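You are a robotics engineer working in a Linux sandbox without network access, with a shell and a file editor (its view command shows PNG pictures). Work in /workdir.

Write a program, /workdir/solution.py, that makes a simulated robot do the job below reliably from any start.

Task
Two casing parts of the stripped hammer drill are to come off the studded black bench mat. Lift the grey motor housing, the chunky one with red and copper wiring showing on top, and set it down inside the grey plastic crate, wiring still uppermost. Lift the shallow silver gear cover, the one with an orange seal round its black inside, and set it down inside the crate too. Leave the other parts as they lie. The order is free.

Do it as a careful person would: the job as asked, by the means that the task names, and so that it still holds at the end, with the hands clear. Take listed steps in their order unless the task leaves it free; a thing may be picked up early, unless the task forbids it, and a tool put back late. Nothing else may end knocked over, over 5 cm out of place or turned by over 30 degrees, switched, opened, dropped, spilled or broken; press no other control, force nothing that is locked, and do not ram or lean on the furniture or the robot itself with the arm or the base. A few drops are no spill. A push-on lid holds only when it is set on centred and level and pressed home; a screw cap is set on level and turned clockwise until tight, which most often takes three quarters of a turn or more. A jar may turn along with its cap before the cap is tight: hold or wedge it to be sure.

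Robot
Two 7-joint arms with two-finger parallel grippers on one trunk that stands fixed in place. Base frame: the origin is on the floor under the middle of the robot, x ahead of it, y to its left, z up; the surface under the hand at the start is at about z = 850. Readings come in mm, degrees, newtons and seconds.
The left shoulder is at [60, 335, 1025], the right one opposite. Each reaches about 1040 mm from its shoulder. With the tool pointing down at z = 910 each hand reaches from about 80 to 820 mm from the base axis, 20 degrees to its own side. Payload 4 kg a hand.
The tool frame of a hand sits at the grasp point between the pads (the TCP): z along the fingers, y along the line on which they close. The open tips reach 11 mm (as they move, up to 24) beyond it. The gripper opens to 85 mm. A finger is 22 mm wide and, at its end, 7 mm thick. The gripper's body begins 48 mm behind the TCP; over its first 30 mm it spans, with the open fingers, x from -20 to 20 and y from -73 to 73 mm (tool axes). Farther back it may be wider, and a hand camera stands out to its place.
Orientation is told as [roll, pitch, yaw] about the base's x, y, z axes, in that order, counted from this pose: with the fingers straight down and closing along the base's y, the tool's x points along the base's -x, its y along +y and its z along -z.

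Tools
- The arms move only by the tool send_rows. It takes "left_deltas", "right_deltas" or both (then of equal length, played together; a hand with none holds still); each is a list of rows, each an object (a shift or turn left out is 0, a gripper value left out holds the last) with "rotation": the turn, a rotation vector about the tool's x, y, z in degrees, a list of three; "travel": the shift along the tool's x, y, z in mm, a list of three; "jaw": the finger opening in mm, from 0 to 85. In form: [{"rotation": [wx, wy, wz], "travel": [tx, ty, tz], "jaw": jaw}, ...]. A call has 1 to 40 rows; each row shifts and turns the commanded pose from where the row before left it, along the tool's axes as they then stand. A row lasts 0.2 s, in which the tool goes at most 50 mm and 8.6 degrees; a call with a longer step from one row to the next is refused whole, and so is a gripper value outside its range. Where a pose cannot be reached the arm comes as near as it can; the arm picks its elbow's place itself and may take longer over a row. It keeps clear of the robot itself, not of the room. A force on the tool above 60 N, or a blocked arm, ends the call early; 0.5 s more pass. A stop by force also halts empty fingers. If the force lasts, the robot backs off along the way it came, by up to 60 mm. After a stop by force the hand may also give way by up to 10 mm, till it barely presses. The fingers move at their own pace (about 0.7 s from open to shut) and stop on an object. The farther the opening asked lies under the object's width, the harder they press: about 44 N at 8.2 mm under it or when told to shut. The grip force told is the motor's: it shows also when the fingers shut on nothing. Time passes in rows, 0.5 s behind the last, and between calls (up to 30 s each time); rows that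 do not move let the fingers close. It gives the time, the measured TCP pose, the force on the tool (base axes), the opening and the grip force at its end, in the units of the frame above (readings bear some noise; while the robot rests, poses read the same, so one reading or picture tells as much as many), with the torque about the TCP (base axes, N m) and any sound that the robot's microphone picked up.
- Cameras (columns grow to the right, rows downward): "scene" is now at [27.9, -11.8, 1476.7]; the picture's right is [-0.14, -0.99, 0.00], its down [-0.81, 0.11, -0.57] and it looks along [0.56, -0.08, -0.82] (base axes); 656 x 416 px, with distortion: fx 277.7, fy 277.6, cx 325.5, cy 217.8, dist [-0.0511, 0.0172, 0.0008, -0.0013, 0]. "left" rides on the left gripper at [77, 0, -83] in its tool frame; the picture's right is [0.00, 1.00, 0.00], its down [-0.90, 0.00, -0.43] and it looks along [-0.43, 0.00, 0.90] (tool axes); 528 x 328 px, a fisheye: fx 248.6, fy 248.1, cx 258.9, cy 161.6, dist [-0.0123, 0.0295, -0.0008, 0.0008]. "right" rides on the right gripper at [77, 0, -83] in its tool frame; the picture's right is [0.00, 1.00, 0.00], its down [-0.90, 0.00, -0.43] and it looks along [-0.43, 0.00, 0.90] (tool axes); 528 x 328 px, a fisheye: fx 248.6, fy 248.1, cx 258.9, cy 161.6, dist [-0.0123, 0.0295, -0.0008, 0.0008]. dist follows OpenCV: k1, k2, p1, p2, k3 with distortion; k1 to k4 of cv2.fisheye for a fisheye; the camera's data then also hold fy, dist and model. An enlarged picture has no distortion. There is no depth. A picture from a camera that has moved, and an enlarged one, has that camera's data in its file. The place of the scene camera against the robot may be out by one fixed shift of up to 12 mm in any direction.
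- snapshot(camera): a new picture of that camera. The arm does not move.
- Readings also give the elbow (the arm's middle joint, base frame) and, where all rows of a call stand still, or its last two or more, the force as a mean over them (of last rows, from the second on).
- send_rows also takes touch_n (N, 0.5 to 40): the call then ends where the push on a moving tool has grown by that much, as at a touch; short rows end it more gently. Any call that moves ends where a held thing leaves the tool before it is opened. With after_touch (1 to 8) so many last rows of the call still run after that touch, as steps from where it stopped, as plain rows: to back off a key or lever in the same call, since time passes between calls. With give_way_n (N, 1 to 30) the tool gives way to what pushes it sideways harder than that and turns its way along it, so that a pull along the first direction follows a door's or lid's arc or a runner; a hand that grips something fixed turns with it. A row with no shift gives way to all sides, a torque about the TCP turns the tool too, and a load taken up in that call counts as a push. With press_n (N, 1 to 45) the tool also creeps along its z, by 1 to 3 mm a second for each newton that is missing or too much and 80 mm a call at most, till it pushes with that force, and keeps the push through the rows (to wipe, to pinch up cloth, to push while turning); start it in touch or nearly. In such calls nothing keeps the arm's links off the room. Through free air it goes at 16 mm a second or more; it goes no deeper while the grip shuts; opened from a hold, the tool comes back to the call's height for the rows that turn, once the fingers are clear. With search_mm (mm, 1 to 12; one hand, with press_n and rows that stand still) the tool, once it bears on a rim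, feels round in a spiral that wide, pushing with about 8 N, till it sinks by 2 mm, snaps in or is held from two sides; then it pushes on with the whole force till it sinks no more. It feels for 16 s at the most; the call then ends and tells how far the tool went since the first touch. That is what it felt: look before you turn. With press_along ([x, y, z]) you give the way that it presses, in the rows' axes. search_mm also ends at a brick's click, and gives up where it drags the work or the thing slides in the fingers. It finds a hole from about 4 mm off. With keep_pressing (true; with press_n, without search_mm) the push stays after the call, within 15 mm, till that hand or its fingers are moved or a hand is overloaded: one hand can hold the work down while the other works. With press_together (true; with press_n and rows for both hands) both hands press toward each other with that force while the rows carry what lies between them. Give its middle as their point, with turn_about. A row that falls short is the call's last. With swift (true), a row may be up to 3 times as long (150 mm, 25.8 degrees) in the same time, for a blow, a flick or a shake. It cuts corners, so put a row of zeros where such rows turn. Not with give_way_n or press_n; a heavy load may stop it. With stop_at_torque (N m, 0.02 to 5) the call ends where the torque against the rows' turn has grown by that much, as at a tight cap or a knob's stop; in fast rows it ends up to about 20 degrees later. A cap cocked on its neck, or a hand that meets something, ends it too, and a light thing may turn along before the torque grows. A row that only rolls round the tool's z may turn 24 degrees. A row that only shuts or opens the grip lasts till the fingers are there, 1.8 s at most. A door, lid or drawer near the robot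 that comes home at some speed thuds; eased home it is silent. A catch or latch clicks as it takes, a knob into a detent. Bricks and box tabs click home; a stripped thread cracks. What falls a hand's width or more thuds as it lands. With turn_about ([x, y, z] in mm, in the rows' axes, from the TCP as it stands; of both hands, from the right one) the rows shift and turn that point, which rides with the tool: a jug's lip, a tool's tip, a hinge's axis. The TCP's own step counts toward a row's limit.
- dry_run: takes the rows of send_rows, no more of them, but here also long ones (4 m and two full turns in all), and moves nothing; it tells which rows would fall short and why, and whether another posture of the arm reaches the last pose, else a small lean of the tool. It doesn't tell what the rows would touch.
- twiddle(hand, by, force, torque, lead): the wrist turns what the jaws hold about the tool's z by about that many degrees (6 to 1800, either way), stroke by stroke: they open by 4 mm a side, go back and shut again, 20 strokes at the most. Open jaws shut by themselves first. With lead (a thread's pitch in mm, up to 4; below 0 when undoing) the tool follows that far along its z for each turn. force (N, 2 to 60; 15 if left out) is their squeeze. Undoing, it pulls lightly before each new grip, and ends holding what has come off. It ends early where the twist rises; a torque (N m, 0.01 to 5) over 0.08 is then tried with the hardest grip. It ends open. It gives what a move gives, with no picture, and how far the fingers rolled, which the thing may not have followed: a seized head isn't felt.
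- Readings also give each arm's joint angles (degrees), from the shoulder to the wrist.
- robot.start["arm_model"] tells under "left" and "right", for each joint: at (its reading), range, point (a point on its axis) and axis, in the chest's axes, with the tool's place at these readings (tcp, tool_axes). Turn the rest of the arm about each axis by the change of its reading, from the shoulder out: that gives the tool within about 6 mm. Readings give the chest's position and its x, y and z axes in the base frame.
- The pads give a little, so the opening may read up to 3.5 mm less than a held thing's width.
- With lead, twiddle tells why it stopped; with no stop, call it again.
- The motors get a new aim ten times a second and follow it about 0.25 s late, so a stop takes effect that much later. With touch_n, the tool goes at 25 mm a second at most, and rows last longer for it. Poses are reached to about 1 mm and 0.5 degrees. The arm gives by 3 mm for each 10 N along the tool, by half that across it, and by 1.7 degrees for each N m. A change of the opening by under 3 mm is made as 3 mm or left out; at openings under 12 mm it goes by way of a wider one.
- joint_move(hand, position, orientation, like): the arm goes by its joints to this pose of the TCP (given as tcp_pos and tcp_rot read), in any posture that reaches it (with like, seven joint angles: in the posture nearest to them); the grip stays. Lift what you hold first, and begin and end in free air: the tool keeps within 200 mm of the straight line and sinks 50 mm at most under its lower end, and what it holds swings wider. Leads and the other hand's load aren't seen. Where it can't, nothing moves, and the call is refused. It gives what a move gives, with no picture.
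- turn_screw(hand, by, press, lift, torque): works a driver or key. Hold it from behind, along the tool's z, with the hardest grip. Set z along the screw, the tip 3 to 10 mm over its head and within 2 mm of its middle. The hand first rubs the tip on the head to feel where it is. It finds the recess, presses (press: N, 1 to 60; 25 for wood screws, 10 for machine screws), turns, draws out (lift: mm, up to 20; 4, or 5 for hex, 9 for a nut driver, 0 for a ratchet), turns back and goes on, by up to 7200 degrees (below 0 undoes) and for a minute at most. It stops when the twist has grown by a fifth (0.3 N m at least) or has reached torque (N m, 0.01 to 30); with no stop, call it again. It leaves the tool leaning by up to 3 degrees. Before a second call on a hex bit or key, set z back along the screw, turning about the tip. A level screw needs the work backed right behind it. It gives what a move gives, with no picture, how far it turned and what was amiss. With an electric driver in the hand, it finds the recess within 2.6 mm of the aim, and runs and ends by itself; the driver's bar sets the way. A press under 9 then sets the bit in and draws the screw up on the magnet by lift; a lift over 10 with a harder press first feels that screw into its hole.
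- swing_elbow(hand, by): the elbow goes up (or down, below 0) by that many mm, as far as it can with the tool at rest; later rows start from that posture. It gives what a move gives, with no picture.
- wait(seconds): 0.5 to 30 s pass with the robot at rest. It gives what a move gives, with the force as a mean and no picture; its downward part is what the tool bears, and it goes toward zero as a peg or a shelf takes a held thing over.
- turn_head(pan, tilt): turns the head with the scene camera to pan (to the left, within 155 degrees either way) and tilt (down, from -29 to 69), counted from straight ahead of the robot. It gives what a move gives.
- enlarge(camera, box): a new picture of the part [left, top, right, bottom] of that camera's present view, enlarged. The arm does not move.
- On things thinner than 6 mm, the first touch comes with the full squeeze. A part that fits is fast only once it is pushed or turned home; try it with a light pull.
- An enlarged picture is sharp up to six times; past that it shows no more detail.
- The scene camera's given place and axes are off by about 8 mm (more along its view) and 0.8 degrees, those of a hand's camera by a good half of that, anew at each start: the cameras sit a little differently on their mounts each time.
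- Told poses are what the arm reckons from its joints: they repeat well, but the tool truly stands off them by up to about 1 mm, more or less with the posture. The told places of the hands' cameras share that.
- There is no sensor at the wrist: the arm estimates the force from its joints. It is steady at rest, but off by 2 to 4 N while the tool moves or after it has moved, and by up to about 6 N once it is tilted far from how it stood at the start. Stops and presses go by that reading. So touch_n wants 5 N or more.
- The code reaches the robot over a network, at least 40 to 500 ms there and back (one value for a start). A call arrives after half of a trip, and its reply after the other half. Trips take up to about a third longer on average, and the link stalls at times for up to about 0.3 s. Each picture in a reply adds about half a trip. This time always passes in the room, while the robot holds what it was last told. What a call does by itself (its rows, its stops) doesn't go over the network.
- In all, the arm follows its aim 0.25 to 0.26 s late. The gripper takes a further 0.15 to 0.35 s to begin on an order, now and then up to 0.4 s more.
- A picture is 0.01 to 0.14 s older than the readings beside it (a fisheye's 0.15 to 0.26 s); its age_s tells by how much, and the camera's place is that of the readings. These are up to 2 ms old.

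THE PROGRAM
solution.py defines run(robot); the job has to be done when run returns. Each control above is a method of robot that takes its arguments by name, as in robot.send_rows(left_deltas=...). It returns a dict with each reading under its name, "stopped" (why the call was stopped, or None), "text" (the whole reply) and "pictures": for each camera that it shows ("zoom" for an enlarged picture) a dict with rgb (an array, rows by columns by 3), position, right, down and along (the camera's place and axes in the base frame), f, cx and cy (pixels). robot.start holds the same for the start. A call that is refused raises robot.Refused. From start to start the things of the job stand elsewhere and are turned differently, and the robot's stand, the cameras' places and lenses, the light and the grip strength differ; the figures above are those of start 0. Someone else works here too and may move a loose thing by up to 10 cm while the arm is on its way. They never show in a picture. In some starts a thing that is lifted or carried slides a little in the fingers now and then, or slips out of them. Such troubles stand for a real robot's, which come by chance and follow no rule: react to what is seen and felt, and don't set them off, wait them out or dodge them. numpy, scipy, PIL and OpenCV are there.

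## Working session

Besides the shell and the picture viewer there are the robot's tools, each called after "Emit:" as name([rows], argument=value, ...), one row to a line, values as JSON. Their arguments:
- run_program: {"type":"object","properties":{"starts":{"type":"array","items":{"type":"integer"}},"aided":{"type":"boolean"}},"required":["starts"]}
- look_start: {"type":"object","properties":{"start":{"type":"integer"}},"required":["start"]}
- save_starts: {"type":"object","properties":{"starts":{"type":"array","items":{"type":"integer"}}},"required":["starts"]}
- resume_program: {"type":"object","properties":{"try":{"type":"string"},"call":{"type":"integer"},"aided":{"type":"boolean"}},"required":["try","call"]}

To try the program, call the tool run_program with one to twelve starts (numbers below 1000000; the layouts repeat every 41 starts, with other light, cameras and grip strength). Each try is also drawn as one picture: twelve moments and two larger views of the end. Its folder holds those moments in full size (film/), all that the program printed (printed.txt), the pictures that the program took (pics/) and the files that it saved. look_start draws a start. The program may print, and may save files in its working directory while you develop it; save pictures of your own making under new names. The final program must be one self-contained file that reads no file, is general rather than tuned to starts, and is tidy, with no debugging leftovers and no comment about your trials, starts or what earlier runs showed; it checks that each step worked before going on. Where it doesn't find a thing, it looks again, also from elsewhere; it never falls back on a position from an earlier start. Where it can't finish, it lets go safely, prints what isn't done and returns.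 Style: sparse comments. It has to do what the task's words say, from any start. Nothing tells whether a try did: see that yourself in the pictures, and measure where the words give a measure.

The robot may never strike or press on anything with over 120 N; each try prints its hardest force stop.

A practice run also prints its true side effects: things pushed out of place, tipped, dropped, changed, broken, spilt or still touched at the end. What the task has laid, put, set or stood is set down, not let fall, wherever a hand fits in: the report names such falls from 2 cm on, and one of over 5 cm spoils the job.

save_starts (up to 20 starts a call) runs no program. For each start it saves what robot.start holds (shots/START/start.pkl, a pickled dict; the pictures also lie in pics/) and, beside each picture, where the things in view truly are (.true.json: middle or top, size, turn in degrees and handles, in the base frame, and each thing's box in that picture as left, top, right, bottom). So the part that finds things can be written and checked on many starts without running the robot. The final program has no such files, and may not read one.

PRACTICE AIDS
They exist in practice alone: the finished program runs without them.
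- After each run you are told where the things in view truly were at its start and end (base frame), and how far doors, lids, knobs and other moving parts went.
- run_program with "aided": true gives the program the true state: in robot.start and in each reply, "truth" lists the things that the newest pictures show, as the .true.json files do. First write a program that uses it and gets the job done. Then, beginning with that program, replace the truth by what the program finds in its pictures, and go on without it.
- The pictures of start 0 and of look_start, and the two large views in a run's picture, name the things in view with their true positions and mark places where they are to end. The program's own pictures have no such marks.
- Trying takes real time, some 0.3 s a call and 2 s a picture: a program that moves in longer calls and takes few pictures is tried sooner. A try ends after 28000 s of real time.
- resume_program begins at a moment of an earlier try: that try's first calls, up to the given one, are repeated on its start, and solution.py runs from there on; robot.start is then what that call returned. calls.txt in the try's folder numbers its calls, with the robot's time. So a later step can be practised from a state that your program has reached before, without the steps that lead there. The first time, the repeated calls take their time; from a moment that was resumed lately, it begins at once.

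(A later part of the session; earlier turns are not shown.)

View /workdir/v/a.png

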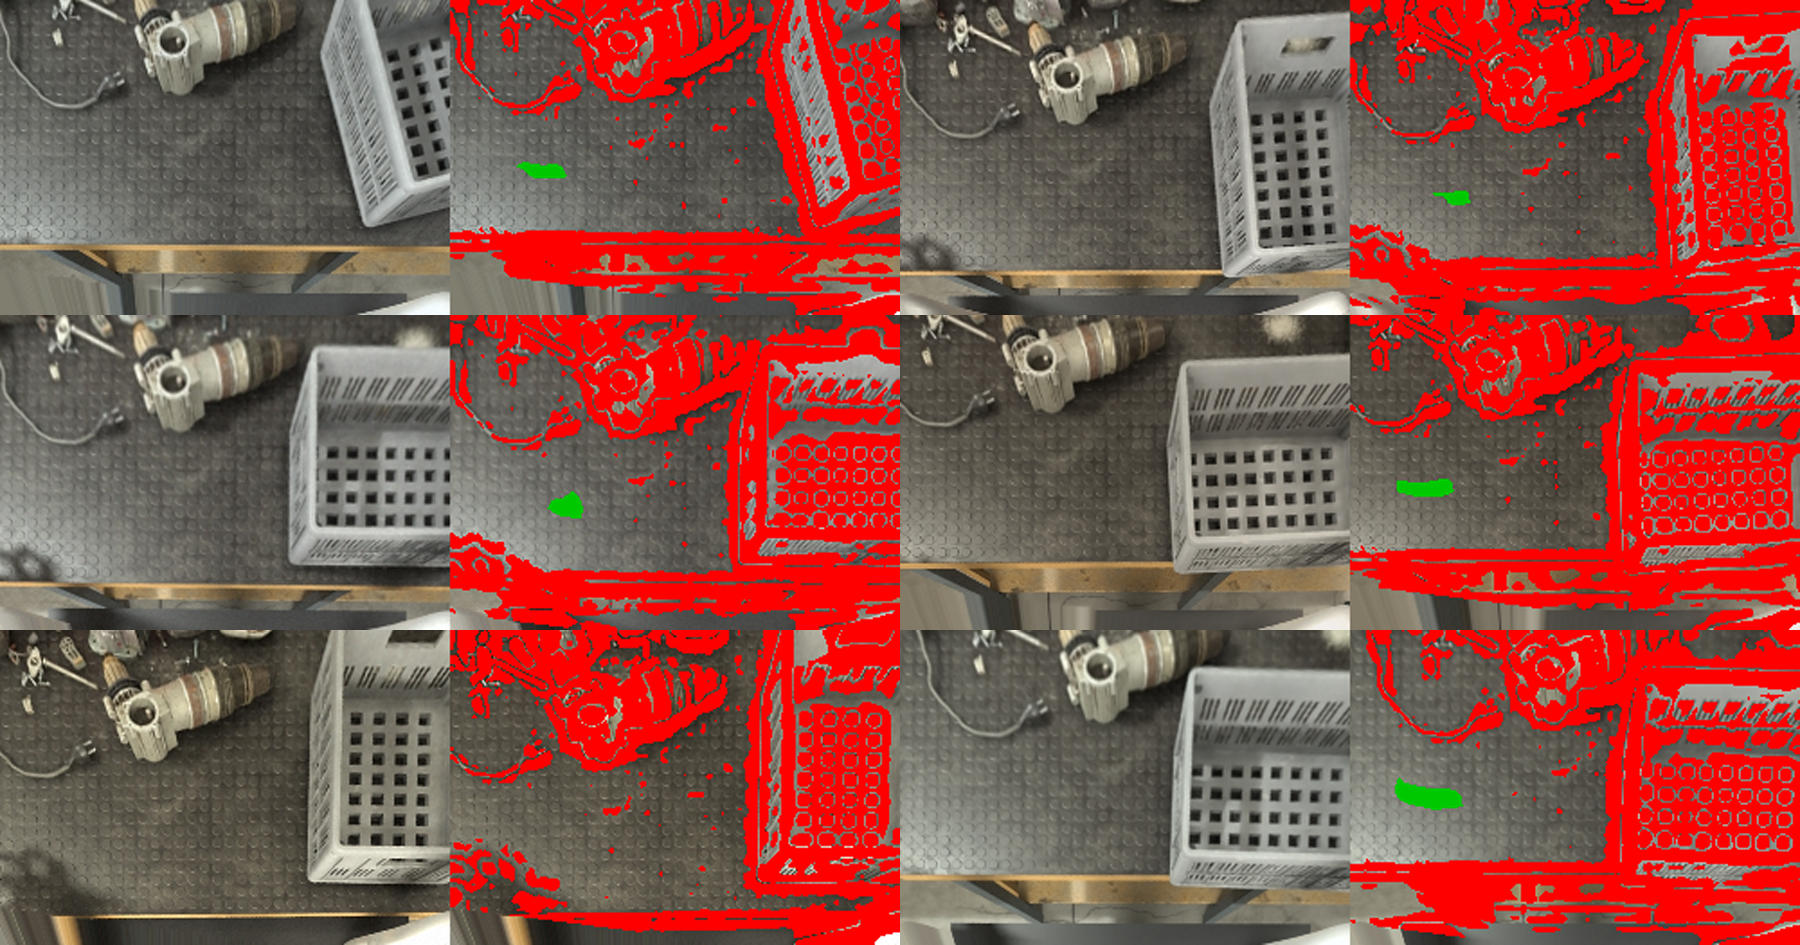

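```bash
cd /workdir; cat mk.sh; wc -l src/*.py; cat src/a_head.py src/c_see.py
```

```text
cd /workdir/src; cat a_head.py c_see.py b_arm.py d_plan.py e_rig.py > ../m.py
if [ "$1" = final ]; then cp ../m.py ../solution.py; else cat ../m.py f_dbg.py > ../solution.py; fi
  100 src/a_head.py
  107 src/b_arm.py
  234 src/c_see.py
  165 src/d_plan.py
  450 src/e_rig.py
   48 src/f_dbg.py
 1104 total
"""Move the gear cover and the motor housing from the bench mat into the crate."""
from collections import namedtuple

import cv2
import numpy as np
from scipy.spatial.transform import Rotation

MAT_Z = 850.0
UP = np.array([0.0, 0.0, 1.0])
FINGERS_DOWN = np.diag([-1.0, 1.0, -1.0])
OUTWARD = {"left": 1, "right": -1}


class Trouble(Exception):
    """A step did not work out."""


class Lost(Exception):
    """A part cannot be found."""


# ---------------------------------------------------------------- geometry

def unit(v):
    return v / np.linalg.norm(v, axis=-1, keepdims=True)


def wrap(deg):
    return (deg + 180) % 360 - 180


def bearing(v):
    return np.degrees(np.arctan2(v[..., 1], v[..., 0]))


def rot_z(deg):
    c, s = np.cos(np.radians(deg)), np.sin(np.radians(deg))
    o = np.zeros_like(c)
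    return np.stack([c, -s, o, s, c, o, o, o, o + 1], -1).reshape(o.shape + (3, 3))


def rot_y(deg):
    c, s = np.cos(np.radians(deg)), np.sin(np.radians(deg))
    o = np.zeros_like(c)
    return np.stack([c, o, s, o, o + 1, o, -s, o, c], -1).reshape(o.shape + (3, 3))


def rot_vec(deg):
    return Rotation.from_rotvec(deg, degrees=True).as_matrix()


def turned(axes, v):
    return (axes @ np.asarray(v, float)[..., None])[..., 0]


def leaning(azimuth, tilt):
    """Tool axes with the fingers tilted from straight down toward azimuth, camera on top."""
    return rot_z(azimuth) @ rot_y(180.0 - tilt) @ rot_z(180.0)


class Pose(namedtuple("Pose", "pos axes")):
    """A place and orientation, or a stack of them."""

    def carry(self, points):
        return points @ self.axes.swapaxes(-1, -2) + self.pos[..., None, :]

    def local(self, points):
        return (points - self.pos) @ self.axes

    def then(self, inner):
        return Pose(self.pos + turned(self.axes, inner.pos), self.axes @ inner.axes)

    def inverse(self):
        back = self.axes.swapaxes(-1, -2)
        return Pose(-turned(back, self.pos), back)

    def shifted(self, by):
        return Pose(self.pos + by, self.axes)

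    def pick(self, index):
        return Pose(self.pos[index], self.axes[index])

    @property
    def yaw(self):
        return bearing(self.axes[..., 0])

    @property
    def tilt(self):
        return np.degrees(np.arccos(np.clip(self.axes[..., 2, 2], -1, 1)))


def on_mat(pose):
    return Pose(np.array([*pose.pos[:2], MAT_Z]), rot_z(pose.yaw))


def apart(first, second, radius):
    """About how far points at this radius differ between two poses."""
    turn = Rotation.from_matrix(first.axes.T @ second.axes).magnitude()
    return np.linalg.norm(first.pos - second.pos) + radius * turn


# ---------------------------------------------------------------- what the things look like

MAT, DARK, GREY, LIGHT = (62, 60, 58), (36, 34, 34), (118, 112, 110), (182, 178, 168)
RED, ORANGE, BRASS, BRONZE = (195, 115, 105), (205, 92, 76), (185, 140, 75), (122, 110, 80)


class Model:
    """A thing's top view, painted with colour and height; pitch is mm per cell."""

    def __init__(self, half, pitch, least_match, strokes):
        self.pitch, self.least_match, fine = pitch, least_match, 4
        self.middle = round(half / pitch)
        size = 2 * self.middle + 1
        colour = np.zeros((size * fine, size * fine, 3), np.uint8)
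        height = np.zeros(colour.shape[:2], np.uint8)
        for paint, z, width, *points in strokes:
            cells = np.int32(16 * ((np.array(points) / pitch + self.middle + 0.5) * fine - 0.5))
            for canvas, value in ((colour, paint), (height, z)):
                if width:
                    cv2.polylines(canvas, [np.vstack([cells, cells[-1:]])], False, value,
                                  round(width / pitch * fine), shift=4)
                else:
                    cv2.fillPoly(canvas, [cells], value, shift=4)
        self.colour = cv2.resize(np.float32(colour), (size, size), interpolation=cv2.INTER_AREA)
        cells = height.reshape(size, fine, size, fine)
        self.height, self.painted = np.float32(cells.max((1, 3))), cells.min((1, 3)) > 0
        y, x = (np.mgrid[:size, :size] - self.middle) * pitch
        self.points = np.dstack([x, y, self.height])

    def visible(self, eye):
        """The cells that the thing itself does not hide from an eye given in its own frame."""
        seen, ray = self.painted.copy(), eye - self.points
        for rise in np.linspace(0, np.ptp(self.height[self.painted]), 25)[1:]:
            cell = np.float32((self.points + ray * rise / ray[..., 2:])[..., :2] / self.pitch + self.middle)
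            seen &= cv2.remap(self.height, cell, None, cv2.INTER_NEAREST) < self.height + rise + 2 * self.pitch
        return seen


def closed(*points):
    return (*points, points[0])


def box(x, y, half_x, half_y):
    return [(x + i * half_x, y + j * half_y) for i, j in ((-1, -1), (1, -1), (1, 1), (-1, 1))]


def discs(centre, z, *rings):
    return [(paint, z, 2 * radius, centre) for paint, radius in rings]


CRATE_OUTER, CRATE_INNER = np.array([200.0, 150.0]), np.array([181.0, 131.0])
CRATE_HEIGHT, CRATE_FLOOR = 170, 12
CRATE_MODEL = Model(270, 3.0, 0.5, [
    (MAT, CRATE_HEIGHT, 0, *box(0, 0, 215, 165)), (LIGHT, CRATE_HEIGHT, 0, *box(0, 0, 200, 150)),
    (GREY, CRATE_HEIGHT, 0, *box(0, 0, 190, 140)), (GREY, CRATE_FLOOR, 0, *box(0, 0, *CRATE_INNER)),
    *((DARK, CRATE_FLOOR, 0, *box(42.4 * (i - 3.5), 48 * (j - 2), 12, 12.5)) for i in range(8) for j in range(5))])

COVER_RIM = closed((-60, 35), (-52, 37.6), (-40, 47.8), (-5, 48), (7, 53), (49, 54.2), (69.4, 30), (60, -36),
                   (33, -54.8), (0, -54.6), (-35, -50.5), (-55, -42), (-63, -20), (-60, 0))
COVER_SEAL = closed((-5.4, 40), (36, 36.6), (45.6, 32.6), (53.2, 23.4), (54.4, 8), (52, -13), (45.6, -33.2),
                    (27, -42.6), (-13.6, -43), (-20.6, -40.4), (-28, -29.8), (-37.6, -27.4), (-42, -20),
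                    (-41, -9), (-34, 5.6), (-13, 36.8))
COVER_MODEL = Model(84, 1.0, 0.5, [
    (MAT, 26, 0, *COVER_RIM), (MAT, 26, 20, *COVER_RIM), ((140, 133, 121), 18, 0, *COVER_RIM),
    (LIGHT, 26, 2.5, *COVER_RIM), (DARK, 18, 0, *COVER_SEAL), (LIGHT, 26, 6, *COVER_SEAL),
    *(d for at in ((-21.6, 38.4), (50.4, 45), (-33.4, -33.8)) for d in discs(at, 26, (LIGHT, 5.5), (MAT, 2.8))),
    (ORANGE, 26, 2.3, *COVER_SEAL)])

HOUSING_RIM = ((7, 51), (-19, 59.4), (-45, 48.6), (-60, 25), (-62, 1), (-49, -26), (-32, -44), (-6, -48), (10, -38))
HOUSING_MODEL = Model(76, 1.0, 0.38, [
    (MAT, 59, 10, *HOUSING_RIM), (DARK, 59, 0, *HOUSING_RIM, (58, -42), (50, -8), (58, 20), (30, 36)),
    (LIGHT, 59, 2.5, *HOUSING_RIM), (LIGHT, 59, 8, (18, -34), (51, -35)), (DARK, 59, 2.5, (19, -33), (36, -35)),
    (DARK, 59, 4, (47, -34.5)), (LIGHT, 67, 2, (29, -2), (40, -30)),
    (RED, 67, 6.5, (-44, 39.4), (-51, 27), (-54.4, 12), (-53.6, -2), (-48, -18), (-28, -17)),
    (RED, 67, 5, (23.5, -13), (6, -31.6), (-9, -38), (-28, -35)), (RED, 67, 5, (6, -29), (-10, -24), (-9, -37)),
    (RED, 67, 4.7, (24.5, 15), (22, 30.8), (10, 43)), (RED, 67, 0, (-30, 51), (-22, 54), (-12, 44), (-27, 44)),
    (GREY, 72, 0, (-47, 18), (-39, 28), (-30, 18), (-30, -3), (-38, -14), (-47, 0)),
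    (GREY, 72, 0, (0, 28), (10, 34), (19, 24), (21, 8), (27, -10), (12, -5), (12, -21), (3, -25), (-4, -12)),
    (BRASS, 72, 8, (-16.5, -15), (-19.2, -35)), (BRASS, 72, 7, (-5, 48), (-6.6, 39)),
    *discs((41.5, 8.3), 72, (LIGHT, 14.3), (MAT, 12.3), (LIGHT, 7), (DARK, 5)),
    *(d for at in ((-35, -28.5), (10, 43)) for d in discs(at, 72, (BRONZE, 6), (RED, 2))),
    *(d for at in ((-47.4, -18), (6, -31.6), (22, 30.8)) for d in discs(at, 72, (RED, 5.8), (LIGHT, 3.6), (GREY, 1.6))),
    *(d for at in ((-41.2, -0.8), (-32, 39.6), (9.5, 26)) for d in discs(at, 82, (LIGHT, 4.5), (DARK, 2))),
    *discs((12.7, 7), 87, (LIGHT, 8), (DARK, 5.8)),
    *discs((-14, 9), 87, (LIGHT, 16.5), (BRONZE, 13.3), ((82, 70, 50), 10.5), (BRONZE, 6.3), (DARK, 3.4))])


# ---------------------------------------------------------------- seeing

class View:
    """A picture with its camera's pose; for a hand camera also the hand that shows in it."""

    def __init__(self, picture, offset=(0, 0, 0), tool=None, opening=None):
        self.picture, self.tool, self.opening = picture, tool, opening
        self.rgb = np.float32(picture["rgb"])
        axes = np.column_stack([picture[k] for k in ("right", "down", "along")])
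        self.eye = Pose(picture["position"] + axes @ offset, axes)

    def project(self, points):
        lens = self.picture
        x, y, z = np.moveaxis(self.eye.local(points), -1, 0)
        k = lens.get("dist")
        if lens.get("model") == "fisheye":
            r = np.hypot(x, y) + 1e-9
            angle = np.arctan2(r, z)
            gain = angle * np.polyval([*k[::-1], 1], np.minimum(angle, 1.3) ** 2) / r
            u, v = x * gain, y * gain
        else:
            u, v = x / np.maximum(z, 1), y / np.maximum(z, 1)
            if k is not None:
                r2 = np.minimum(u * u + v * v, 3)
                gain = np.polyval([k[4], k[1], k[0], 1], r2)
                u, v = (u * gain + 2 * k[2] * u * v + k[3] * (r2 + 2 * u * u),
                        v * gain + 2 * k[3] * u * v + k[2] * (r2 + 2 * v * v))
        return np.float32(np.stack([lens["f"] * u + lens["cx"], lens.get("fy", lens["f"]) * v + lens["cy"]], -1))

    def sample(self, points):
        return cv2.remap(self.rgb, self.project(points), None, cv2.INTER_LINEAR, borderMode=cv2.BORDER_REPLICATE)

    def shows(self, points):
        """Which points lie in the picture and are not behind the fingers."""
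        pixels = self.project(points)
        seen = ((pixels > 2) & (pixels < np.array(self.rgb.shape[1::-1]) - 3)).all(-1)
        if self.tool is not None:
            seen &= unit(self.eye.local(points))[..., 2] > 0.53
            eye = self.tool.local(self.eye.pos)
            ray = self.tool.local(points) - eye
            for x in (11, -11):
                part = (x - eye[0]) / np.minimum(ray[..., 0], -1e-6)
                y, z = abs(eye[1] + part * ray[..., 1]), eye[2] + part * ray[..., 2]
                behind_tip = tip_reach(self.opening) + 3 - z
                seen &= ~((part < 1) & (behind_tip > 0) & (y > self.opening / 2 - 3)
                          & (y < self.opening / 2 + 12 + 0.5 * behind_tip))
        return seen


def contrast(rgb, mask, blur):
    """Local brightness and redness contrast, which light and colour cast hardly change."""
    def smooth(sigma):
        both = cv2.GaussianBlur(np.dstack([plain * weight, weight]), (0, 0), sigma)
        return both[..., :2] / (both[..., 2:] + 1e-4)

    level = rgb.mean(-1) + 25
    plain = np.dstack([np.log(level), 3 * (rgb[..., 0] - rgb[..., 1]) / level])
    weight = np.float32(mask)[..., None]
    return np.tanh(4 * (smooth(blur) - smooth(3 * blur + 2))) * weight


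RESTING, LEVEL, HELD = [0, 1, 5], [0, 1, 2, 5], [0, 1, 2, 3, 4, 5]


def refine(model, view, pose, free):
    """Match (up to 1) and pose of the model's best fit; free lists the axes that may change."""
    pivot = Pose(model.height[model.painted].mean() * UP, np.eye(3))
    axes = np.diag([model.pitch] * 3 + [np.degrees(2 / model.middle)] * 3)[free]

    def moved(by):
        return pose.then(pivot).then(Pose(by[:3], rot_vec(by[3:]))).then(pivot.inverse())

    def misfit(at):
        return unit(contrast(view.sample(at.carry(model.points)), mask, blur)[mask].ravel() + 1e-9) - wanted

    pixel = np.linalg.norm(view.eye.pos - pose.pos) / view.picture["f"] / model.pitch
    for blur in np.hypot((3, 1.5, 0.7), 0.5 * pixel):
        mask = model.visible(pose.local(view.eye.pos)) & view.shows(pose.carry(model.points))
        if mask.sum() < 0.15 * model.painted.sum():
            return 0.0, pose
        wanted = unit(contrast(model.colour, mask, blur)[mask].ravel())
        error, probes = misfit(pose), 0.3 * blur * axes
        for _ in range(8):
            slopes = np.column_stack([misfit(moved(p)) - misfit(moved(-p)) for p in probes]) / 2
            step = -np.linalg.lstsq(slopes, error, rcond=None)[0]
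            tries = [(misfit(moved(k * step @ probes)), k) for k in (1, 2.5)] + [(error, 0)]
            error, k = min(tries, key=lambda t: t[0] @ t[0])
            pose = moved(k * step @ probes)
            if k * abs(step).max() < 0.1:
                break
    return float(1 - error @ error / 2), pose


def search(model, view, centre, half):
    """The likeliest poses of a thing that rests at the height of centre, within half of it."""
    pitch, blur = 2 * model.pitch, 1.2
    cells, pad = round(half / pitch), model.middle // 2
    y, x = np.mgrid[-cells - pad:cells + pad + 1, -cells - pad:cells + pad + 1] * pitch
    wanted = contrast(model.colour, model.painted, 2 * blur)
    layers = []
    for z in np.unique(model.height[model.painted]):
        points = np.dstack([x, y, np.full_like(x, z)]) + centre
        mask = model.painted & (model.height == z)
        layers.append((contrast(view.sample(points), view.shows(points), blur),
                       np.dstack([wanted * mask[..., None], np.float32(mask)])))
    yaws, scores = np.arange(0.0, 360, 8), []
    for yaw in yaws:
        back = 2 * rot_z(-yaw)[:2, :2]
        warp = np.column_stack([back, model.middle - back @ [pad, pad]])
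        product, energy, total = 0, 0, 0
        for seen, layer in layers:
            layer = cv2.warpAffine(layer, warp, (2 * pad + 1,) * 2, flags=cv2.INTER_LINEAR | cv2.WARP_INVERSE_MAP)
            product += cv2.matchTemplate(seen, layer[..., :2].copy(), cv2.TM_CCORR)
            energy += cv2.matchTemplate((seen ** 2).sum(-1), layer[..., 2].copy(), cv2.TM_CCORR)
            total += (layer[..., :2] ** 2).sum()
        scores.append(product / np.sqrt(total * (energy + 0.05 * total)))
    scores, found = np.array(scores), []
    for _ in range(6):
        k, row, column = np.unravel_index(scores.argmax(), scores.shape)
        found.append(Pose(centre + [(column - cells) * pitch, (row - cells) * pitch, 0], rot_z(yaws[k])))
        scores[abs(wrap(yaws - yaws[k])) < 30, max(row - 4, 0):row + 5, max(column - 4, 0):column + 5] = -1
    return found


def recognise(model, view, centre, half, expected=None):
    """The pose of a thing that stands upright near centre, or None."""
    def best(guesses):
        fits = [refine(model, view, guess, LEVEL) for guess in guesses]
        return max(((match * (abs(pose.pos[2] - centre[2]) < 35), pose) for match, pose in fits),
                   key=lambda fit: fit[0])

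    match, pose = (0, None) if expected is None else best([expected])
    if match < model.least_match + 0.1:
        match, pose = best(search(model, view, centre, half) + [pose] * (match > 0))
    return pose if match >= model.least_match else None


def bare_patches(view):
    """Places on the mat, with the distance from each to the nearest thing that lies there."""
    y, x = np.mgrid[-500:500:4.0, 100:800:4.0]
    points = np.dstack([x, y, np.full_like(x, MAT_Z)])
    rgb, seen = view.sample(points), view.shows(points)
    level = cv2.GaussianBlur(rgb.mean(-1), (0, 0), 2)
    bare = seen & (abs(contrast(rgb, seen, 1.5)).max(-1) < 0.3) & (level < 1.7 * np.percentile(level[seen], 40))
    room = 4 * cv2.distanceTransform(np.uint8(np.pad(bare, 1)), cv2.DIST_L2, 5)[1:-1, 1:-1]
    return points[::5, ::5].reshape(-1, 3), room[::5, ::5].ravel()
```

```bash
cd /workdir; cat src/b_arm.py src/d_plan.py
```

```text
# ---------------------------------------------------------------- arm model

SHOULDER_TORQUE = 33.6


def tip_reach(opening):
    """How far the fingertips stand beyond the TCP; they swing forward as they close."""
    return 11 + 0.92 * (np.sqrt(57.15 ** 2 - (opening / 2 - 4.9) ** 2) - 43.04)


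def finger_corner(opening):
    """Midway between the fingertips' corners that come lowest when the tool leans."""
    return np.array([-11, 0, tip_reach(opening)])


def hand_spheres(opening):
    """Spheres (x, y, z, radius) in the tool frame that cover hand, camera and wrist."""
    half, tip = opening / 2, tip_reach(opening)
    sided = [(0, half + 4, tip - 8, 12), (0, half + 10, tip - 30, 15),
             (0, half / 2 + 31, -45, 20), (0, half / 2 + 31, -68, 20),
             (0, 20, -70, 24), (55, 28, -158, 24)]
    middle = [(0, 0, z, 48) for z in range(-115, -320, -38)]
    middle += [(80, 0, -96, 25), (50, 0, -115, 22)]
    return np.array(sided + [(x, -y, z, r) for x, y, z, r in sided] + middle, float)


class Arm:
    """Shoulder-elbow-wrist model of one arm; swivel is the elbow's angle from straight up."""

    def __init__(self, start, hand):
        self.name = hand
        model = start["arm_model"][hand]
        points = np.array(model["point"])
        self.shoulder = np.append(points[0, :2], points[1, 2]) + start["chest position"]
        self.upper = np.linalg.norm(points[3] - points[1])
        self.fore = np.linalg.norm(points[5] - points[3])
        self.hand = np.linalg.norm(model["tcp"] - points[5])
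        k = round(model["axis"][0][2])
        self.signs = np.array([k, 1, -k, 1, -k, 1, -k])
        self.limits = np.array(model["range"])
        self.mount = np.eye(3)
        self.mount = self.forward(np.array(model["at"]))[2].axes.T @ np.array(model["tool_axes"]).T

    def forward(self, joints):
        q = np.moveaxis(joints * self.signs, -1, 0)
        upper = rot_z(q[0]) @ rot_y(q[1])
        fore = upper @ rot_z(q[2]) @ rot_y(q[3])
        hand = fore @ rot_z(q[4]) @ rot_y(q[5]) @ rot_z(q[6])
        elbow = self.shoulder + self.upper * upper[..., 2]
        wrist = elbow + self.fore * fore[..., 2]
        return elbow, wrist, Pose(wrist + self.hand * hand[..., 2], hand @ self.mount)

    def spare_reach(self, tool):
        wrist = tool.pos - self.hand * tool.axes[..., 2]
        return self.upper + self.fore - np.linalg.norm(wrist - self.shoulder, axis=-1)

    def inverse(self, tool, swivel=0.0):
        def polar(frame, v):
            v = turned(frame.swapaxes(-1, -2), v)
            return bearing(v), np.degrees(np.arccos(np.clip(v[..., 2], -1, 1)))

        span = tool.pos - self.hand * tool.axes[..., 2] - self.shoulder
        length = np.linalg.norm(span, axis=-1, keepdims=True)
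        along = (self.upper ** 2 - self.fore ** 2 + length ** 2) / (2 * length)
        out = np.sqrt(np.maximum(self.upper ** 2 - along ** 2, 1))
        side = unit(np.cross(UP, span))
        angle = np.radians(swivel)[..., None]
        upper = unit(along * unit(span) + out * (np.cos(angle) * np.cross(unit(span), side)
                                                 + np.sin(angle) * side))
        q1, q2 = polar(np.eye(3), upper)
        backward = abs(wrap(q1 - bearing(span))) > 100
        q1, q2 = wrap(q1 + 180 * backward), np.where(backward, -q2, q2)
        frame = rot_z(q1) @ rot_y(q2)
        q3, q4 = polar(frame, unit(span - self.upper * upper))
        frame = frame @ rot_z(q3) @ rot_y(q4)
        q5, q6 = polar(frame, tool.axes[..., 2])
        q7, _ = polar(frame @ rot_z(q5) @ rot_y(q6), (tool.axes @ self.mount.T)[..., 0])
        return np.stack([q1, q2, q3, q4, q5, q6, q7], -1) * self.signs

    def shoulder_torque(self, joints, weight):
        elbow, wrist, tool = self.forward(joints)
        moment = (20.5 * unit(elbow - self.shoulder) + 9.2 * unit(wrist - elbow) + 3.1 * tool.axes[..., 2]
                  + weight * (tool.pos - self.shoulder) / 1000)
        return (moment * rot_z(joints[..., 0] * self.signs[0])[..., 0]).sum(-1)

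    def ease(self, tool, joints, crate, weight):
        """Margin of a posture to reach, joint limits, strength and the room (about mm)."""
        elbow, wrist, _ = self.forward(joints)
        to_limit = np.minimum(joints - self.limits[:, 0], self.limits[:, 1] - joints).min(-1)
        upper = np.stack([self.shoulder + t * (elbow - self.shoulder) for t in np.linspace(0.16, 1, 15)], -2)
        fore = np.stack([elbow + t * (wrist - elbow) for t in np.linspace(0.1, 1, 8)], -2)
        links = np.concatenate([upper, fore], -2)
        room = np.minimum(links[..., 2] - CLUTTER_Z, wall_distance(crate, links))
        head = np.linalg.norm(links[..., :2], axis=-1).min(-1) - 190
        return np.minimum.reduce([2 * self.spare_reach(tool), 2 * (to_limit - 3),
                                  2 * (joints[..., 5] - 12), room.min(-1) - 48, head,
                                  8 * (SHOULDER_TORQUE - self.shoulder_torque(joints, weight))])

    def best_posture(self, tools, crate, weight=0.0):
        """Swivel and margin that best suit a short run of tool poses (or stacks of them)."""
        swivels = np.array([0.0, -12, 12, -25, 25, -40, 40, -50, 50, -60, 60])
        margins = np.array([np.min([self.ease(t, self.inverse(t, s), crate, weight) for t in tools], 0)
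                            for s in swivels])
        best = (np.minimum(margins, 40).T - 0.2 * abs(swivels)).T.argmax(0)
        return swivels[best], np.take_along_axis(margins, best[None], 0)[0]



# ---------------------------------------------------------------- the parts and their grips

Grip = namedtuple("Grip", "middle along skew lead width opening floor cost")
Part = namedtuple("Part", "name model hull grips weight")


def cover_grips(tilt):
    """On the seal's slanting wall. Jaws set askew only turn the cover, to bring that wall in line."""
    lead = 0.29 * tilt - 13
    for back in (0, 180):
        yield Grip((-29.5, 14.2), 56 + back, 0, lead, 5.5, 22, 17, 0)
        for skew in (-35, -20, 20, 35):
            yield Grip((-30.5, 12.7), 56 + back, skew, lead, 5.5, 27, 17, 10 + 0.2 * abs(skew))
        yield Grip((60, 0), 85 + back, 35, lead, 15, 46, 17, 45)
        yield Grip((22, 45), -2 + back, -35, lead, 18, 48, 17, 45)


def housing_grips(tilt):
    """Across the bearing boss and the tube beside it, passing the screw post behind the left finger."""
    yield Grip((-4.8, 8.6), 84 - 0.35 * max(tilt - 30, 0), 0, min(0.23 * tilt - 7, 0.5), 52.5, 60, 71, 0)


def prism(height, *outline):
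    return np.array([(x, y, z) for x, y in outline for z in (0, height)], float)


COVER = Part("gear cover", COVER_MODEL, prism(
    28, (-72, -25), (-56, -43), (-35, -53), (0, -57), (33, -56), (61, -36), (70, 30), (49, 55), (7, 54),
    (-41, 49), (-61, 36)), cover_grips, 2.5)
HOUSING = Part("motor housing", HOUSING_MODEL, prism(
    70, (-73, 11), (-58, -42), (-50, -51), (30, -72), (52, -58), (72, -15), (71, 42), (55, 64), (35, 73),
    (-20, 60), (-46, 50), (-66, 26)), housing_grips, 10.5)


def grip_pose(grip, tilt, opening, height):
    """Tool pose in the part's frame, with the fingers' lowest corners at this height."""
    azimuth = grip.along + grip.skew
    axes = leaning(azimuth, tilt)
    corner = np.array([*grip.middle, height]) + grip.lead * rot_z(azimuth)[:, 0]
    return Pose(corner - axes @ finger_corner(opening), axes)


# ---------------------------------------------------------------- planning

CLUTTER_Z = MAT_Z + 100
COMPASS = rot_z(np.arange(0.0, 360, 15))[..., 0]
Pick = namedtuple("Pick", "arm grip tilt swivel score")
Spot = namedtuple("Spot", "tool above swivel margin")


def wall_distance(crate, points):
    local = crate.local(points)
    inside = (CRATE_INNER - abs(local[..., :2])).min(-1)
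    outside = np.linalg.norm(np.maximum(abs(local[..., :2]) - CRATE_OUTER, 0), axis=-1)
    return np.hypot(np.maximum(np.maximum(inside, outside), 0), np.maximum(local[..., 2] - CRATE_HEIGHT, 0))


def hand_clearance(tool, opening, crate):
    spheres = hand_spheres(opening)
    return (wall_distance(crate, tool.carry(spheres[:, :3])) - spheres[:, 3]).min(-1)


def backed_off(tool, distance):
    return tool.shifted(-distance * tool.axes[..., 2])


def raised(tool, load, height):
    """The tool moved up or down till the lowest point of its load is at this height."""
    return tool.shifted((height - tool.carry(load)[..., 2].min(-1))[..., None] * UP)


def within_reach(arm, tool, spare=6):
    """The tool pose, drawn toward the shoulder as far as the arm's length demands."""
    inward = unit((arm.shoulder - tool.pos + arm.hand * tool.axes[:, 2]) * [1, 1, 0])
    steps = np.arange(0.0, 300, 2)[:, None] * inward
    return tool.shifted(steps[np.argmax(arm.spare_reach(tool.shifted(steps)) >= spare)])


def plan_picks(arm, part, pose, crate):
    """Ways in which this arm can take the part, best first."""
    grips, tilts = zip(*[(grip, tilt) for tilt in np.arange(10.0, 56, 2) for grip in part.grips(tilt)])
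    local = [grip_pose(g, t, g.width, g.floor) for g, t in zip(grips, tilts)]
    tool = pose.then(Pose(*map(np.array, zip(*local))))
    run = [tool, tool.shifted(30 * UP), backed_off(tool.shifted(30 * UP), 70)]
    swivel, margin = arm.best_posture(run, crate, part.weight)
    margin = np.minimum.reduce([margin] + [hand_clearance(t, 60, crate) for t in run])
    picks = [Pick(arm, g, t, s, min(m, 24) - 0.8 * max(t - 22, 0) - 0.2 * t - 0.1 * abs(s) - g.cost)
             for g, t, s, m in zip(grips, tilts, swivel, margin) if m > 2]
    return sorted(picks, key=lambda pick: -pick.score)


def gaps(first, second):
    """Gaps between two sets of convex outlines (or stacks of them)."""
    return ((second @ COMPASS.T).min(-2) - (first @ COMPASS.T).max(-2)).max(-1)


def crate_places(crate):
    x, y, yaw = (a.ravel() for a in np.meshgrid(np.arange(-120.0, 121, 10), np.arange(-70.0, 71, 10),
                                                np.arange(0.0, 360, 10)))
    return crate.then(Pose(np.stack([x, y, np.full_like(x, CRATE_FLOOR)], -1), rot_z(yaw)))


def crate_room(crate, outlines, taken):
    """Room round these outlines in the crate, beside what is taken or else leaving room for the other part."""
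    local = crate.local(outlines)
    room = (CRATE_INNER - abs(local[..., :2]).max(-2)).min(-1)
    if taken is not None:
        return np.minimum(room, gaps(local, taken))
    radius, margin = 80, 28
    corners = box(0, 0, *(CRATE_INNER - radius - margin))
    left_free = np.max([gaps(local, radius * COMPASS + [x, y, 0]) for x, y in corners], 0)
    return np.minimum(room, left_free)


def plan_spot(arm, hold, rests, room, height, crate, liking=0.0):
    """The best of these resting poses for the held part, reached from this height; room has their margins."""
    tool = rests.then(hold.level.inverse())
    askew = abs(wrap(bearing(tool.axes[..., 2]) - bearing(tool.pos - arm.shoulder)))
    keep = np.flatnonzero((room > 2) & (askew < 125) & (arm.spare_reach(tool) > 3))
    liking = (liking - 0.05 * askew)[keep]
    tool = tool.pick(keep)
    margin = np.minimum(room[keep], hand_clearance(tool, hold.grip.opening, crate))
    keep = np.argsort(-margin - liking)[:2500]
    if not len(keep):
        return Spot(None, None, 0, -99)
    tool, above = tool.pick(keep), raised(tool.pick(keep), hold.load, height)
    swivel, ease = arm.best_posture([tool, above], crate, hold.part.weight)
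    margin = np.minimum(margin[keep], ease)
    best = np.argmax(np.minimum(margin, 35) + liking[keep] - 0.05 * abs(swivel))
    return Spot(tool.pick(best), above.pick(best), swivel[best], margin[best])


def plan_route(arm, joints, goal, swivel, crate, opening, hold):
    """Joint postures that lead to the goal over the bench's clutter and past the crate."""
    start = arm.forward(joints)[2]
    ends = [t.pos - arm.shoulder for t in (start, goal)]
    turn = [bearing(e) for e in ends]
    radius = [np.hypot(*e[:2]) for e in ends]
    askew = [wrap(bearing(t.axes[:, 0] + t.axes[:, 2]) - a) for t, a in zip((start, goal), turn)]
    tilt = [180 - t.tilt for t in (start, goal)]
    weight, load = (0, finger_corner(opening)[None]) if hold is None else (hold.part.weight, hold.load)
    options = []
    for legs, rise in ((1, 0), (2, 0), (2, 40), (3, 0), (3, 40), (3, 80), (4, 0), (4, 60), (4, 110), (5, 170)):
        stops = [joints]
        for t in np.arange(1, legs) / legs:
            a, r, s, k, z = (v[0] + t * (v[1] - v[0]) for v in (turn, radius, askew, tilt, [e[2] for e in ends]))
            tool = within_reach(arm, Pose(arm.shoulder + rot_z(a) @ [r, 0, z + rise], leaning(a + s, k)), 15)
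            stops.append(arm.inverse(tool, arm.best_posture([tool], crate, weight)[0]))
        stops.append(arm.inverse(goal, swivel))
        path = np.concatenate([np.linspace(a, b, 12) for a, b in zip(stops, stops[1:])])
        tools = arm.forward(path)[2]
        carried = tools.carry(load)
        room = np.minimum.reduce([
            carried[..., 2].min(-1) - CLUTTER_Z + 15, wall_distance(crate, carried).min(-1),
            hand_clearance(tools, opening, crate), arm.ease(tools, path, crate, weight) + 10,
            50 - 4 * abs(180 - tools.tilt - np.linspace(*tilt, len(path))) * (hold is not None)])
        options.append((room.min() - min(20, room[0] - 3, room[-1] - 3), stops[1:]))
        if options[-1][0] >= 0:
            break
    shortfall, stops = max(options, key=lambda option: option[0])
    if shortfall < -14:
        raise Trouble("there is no clear way for the arm")
    return stops
```

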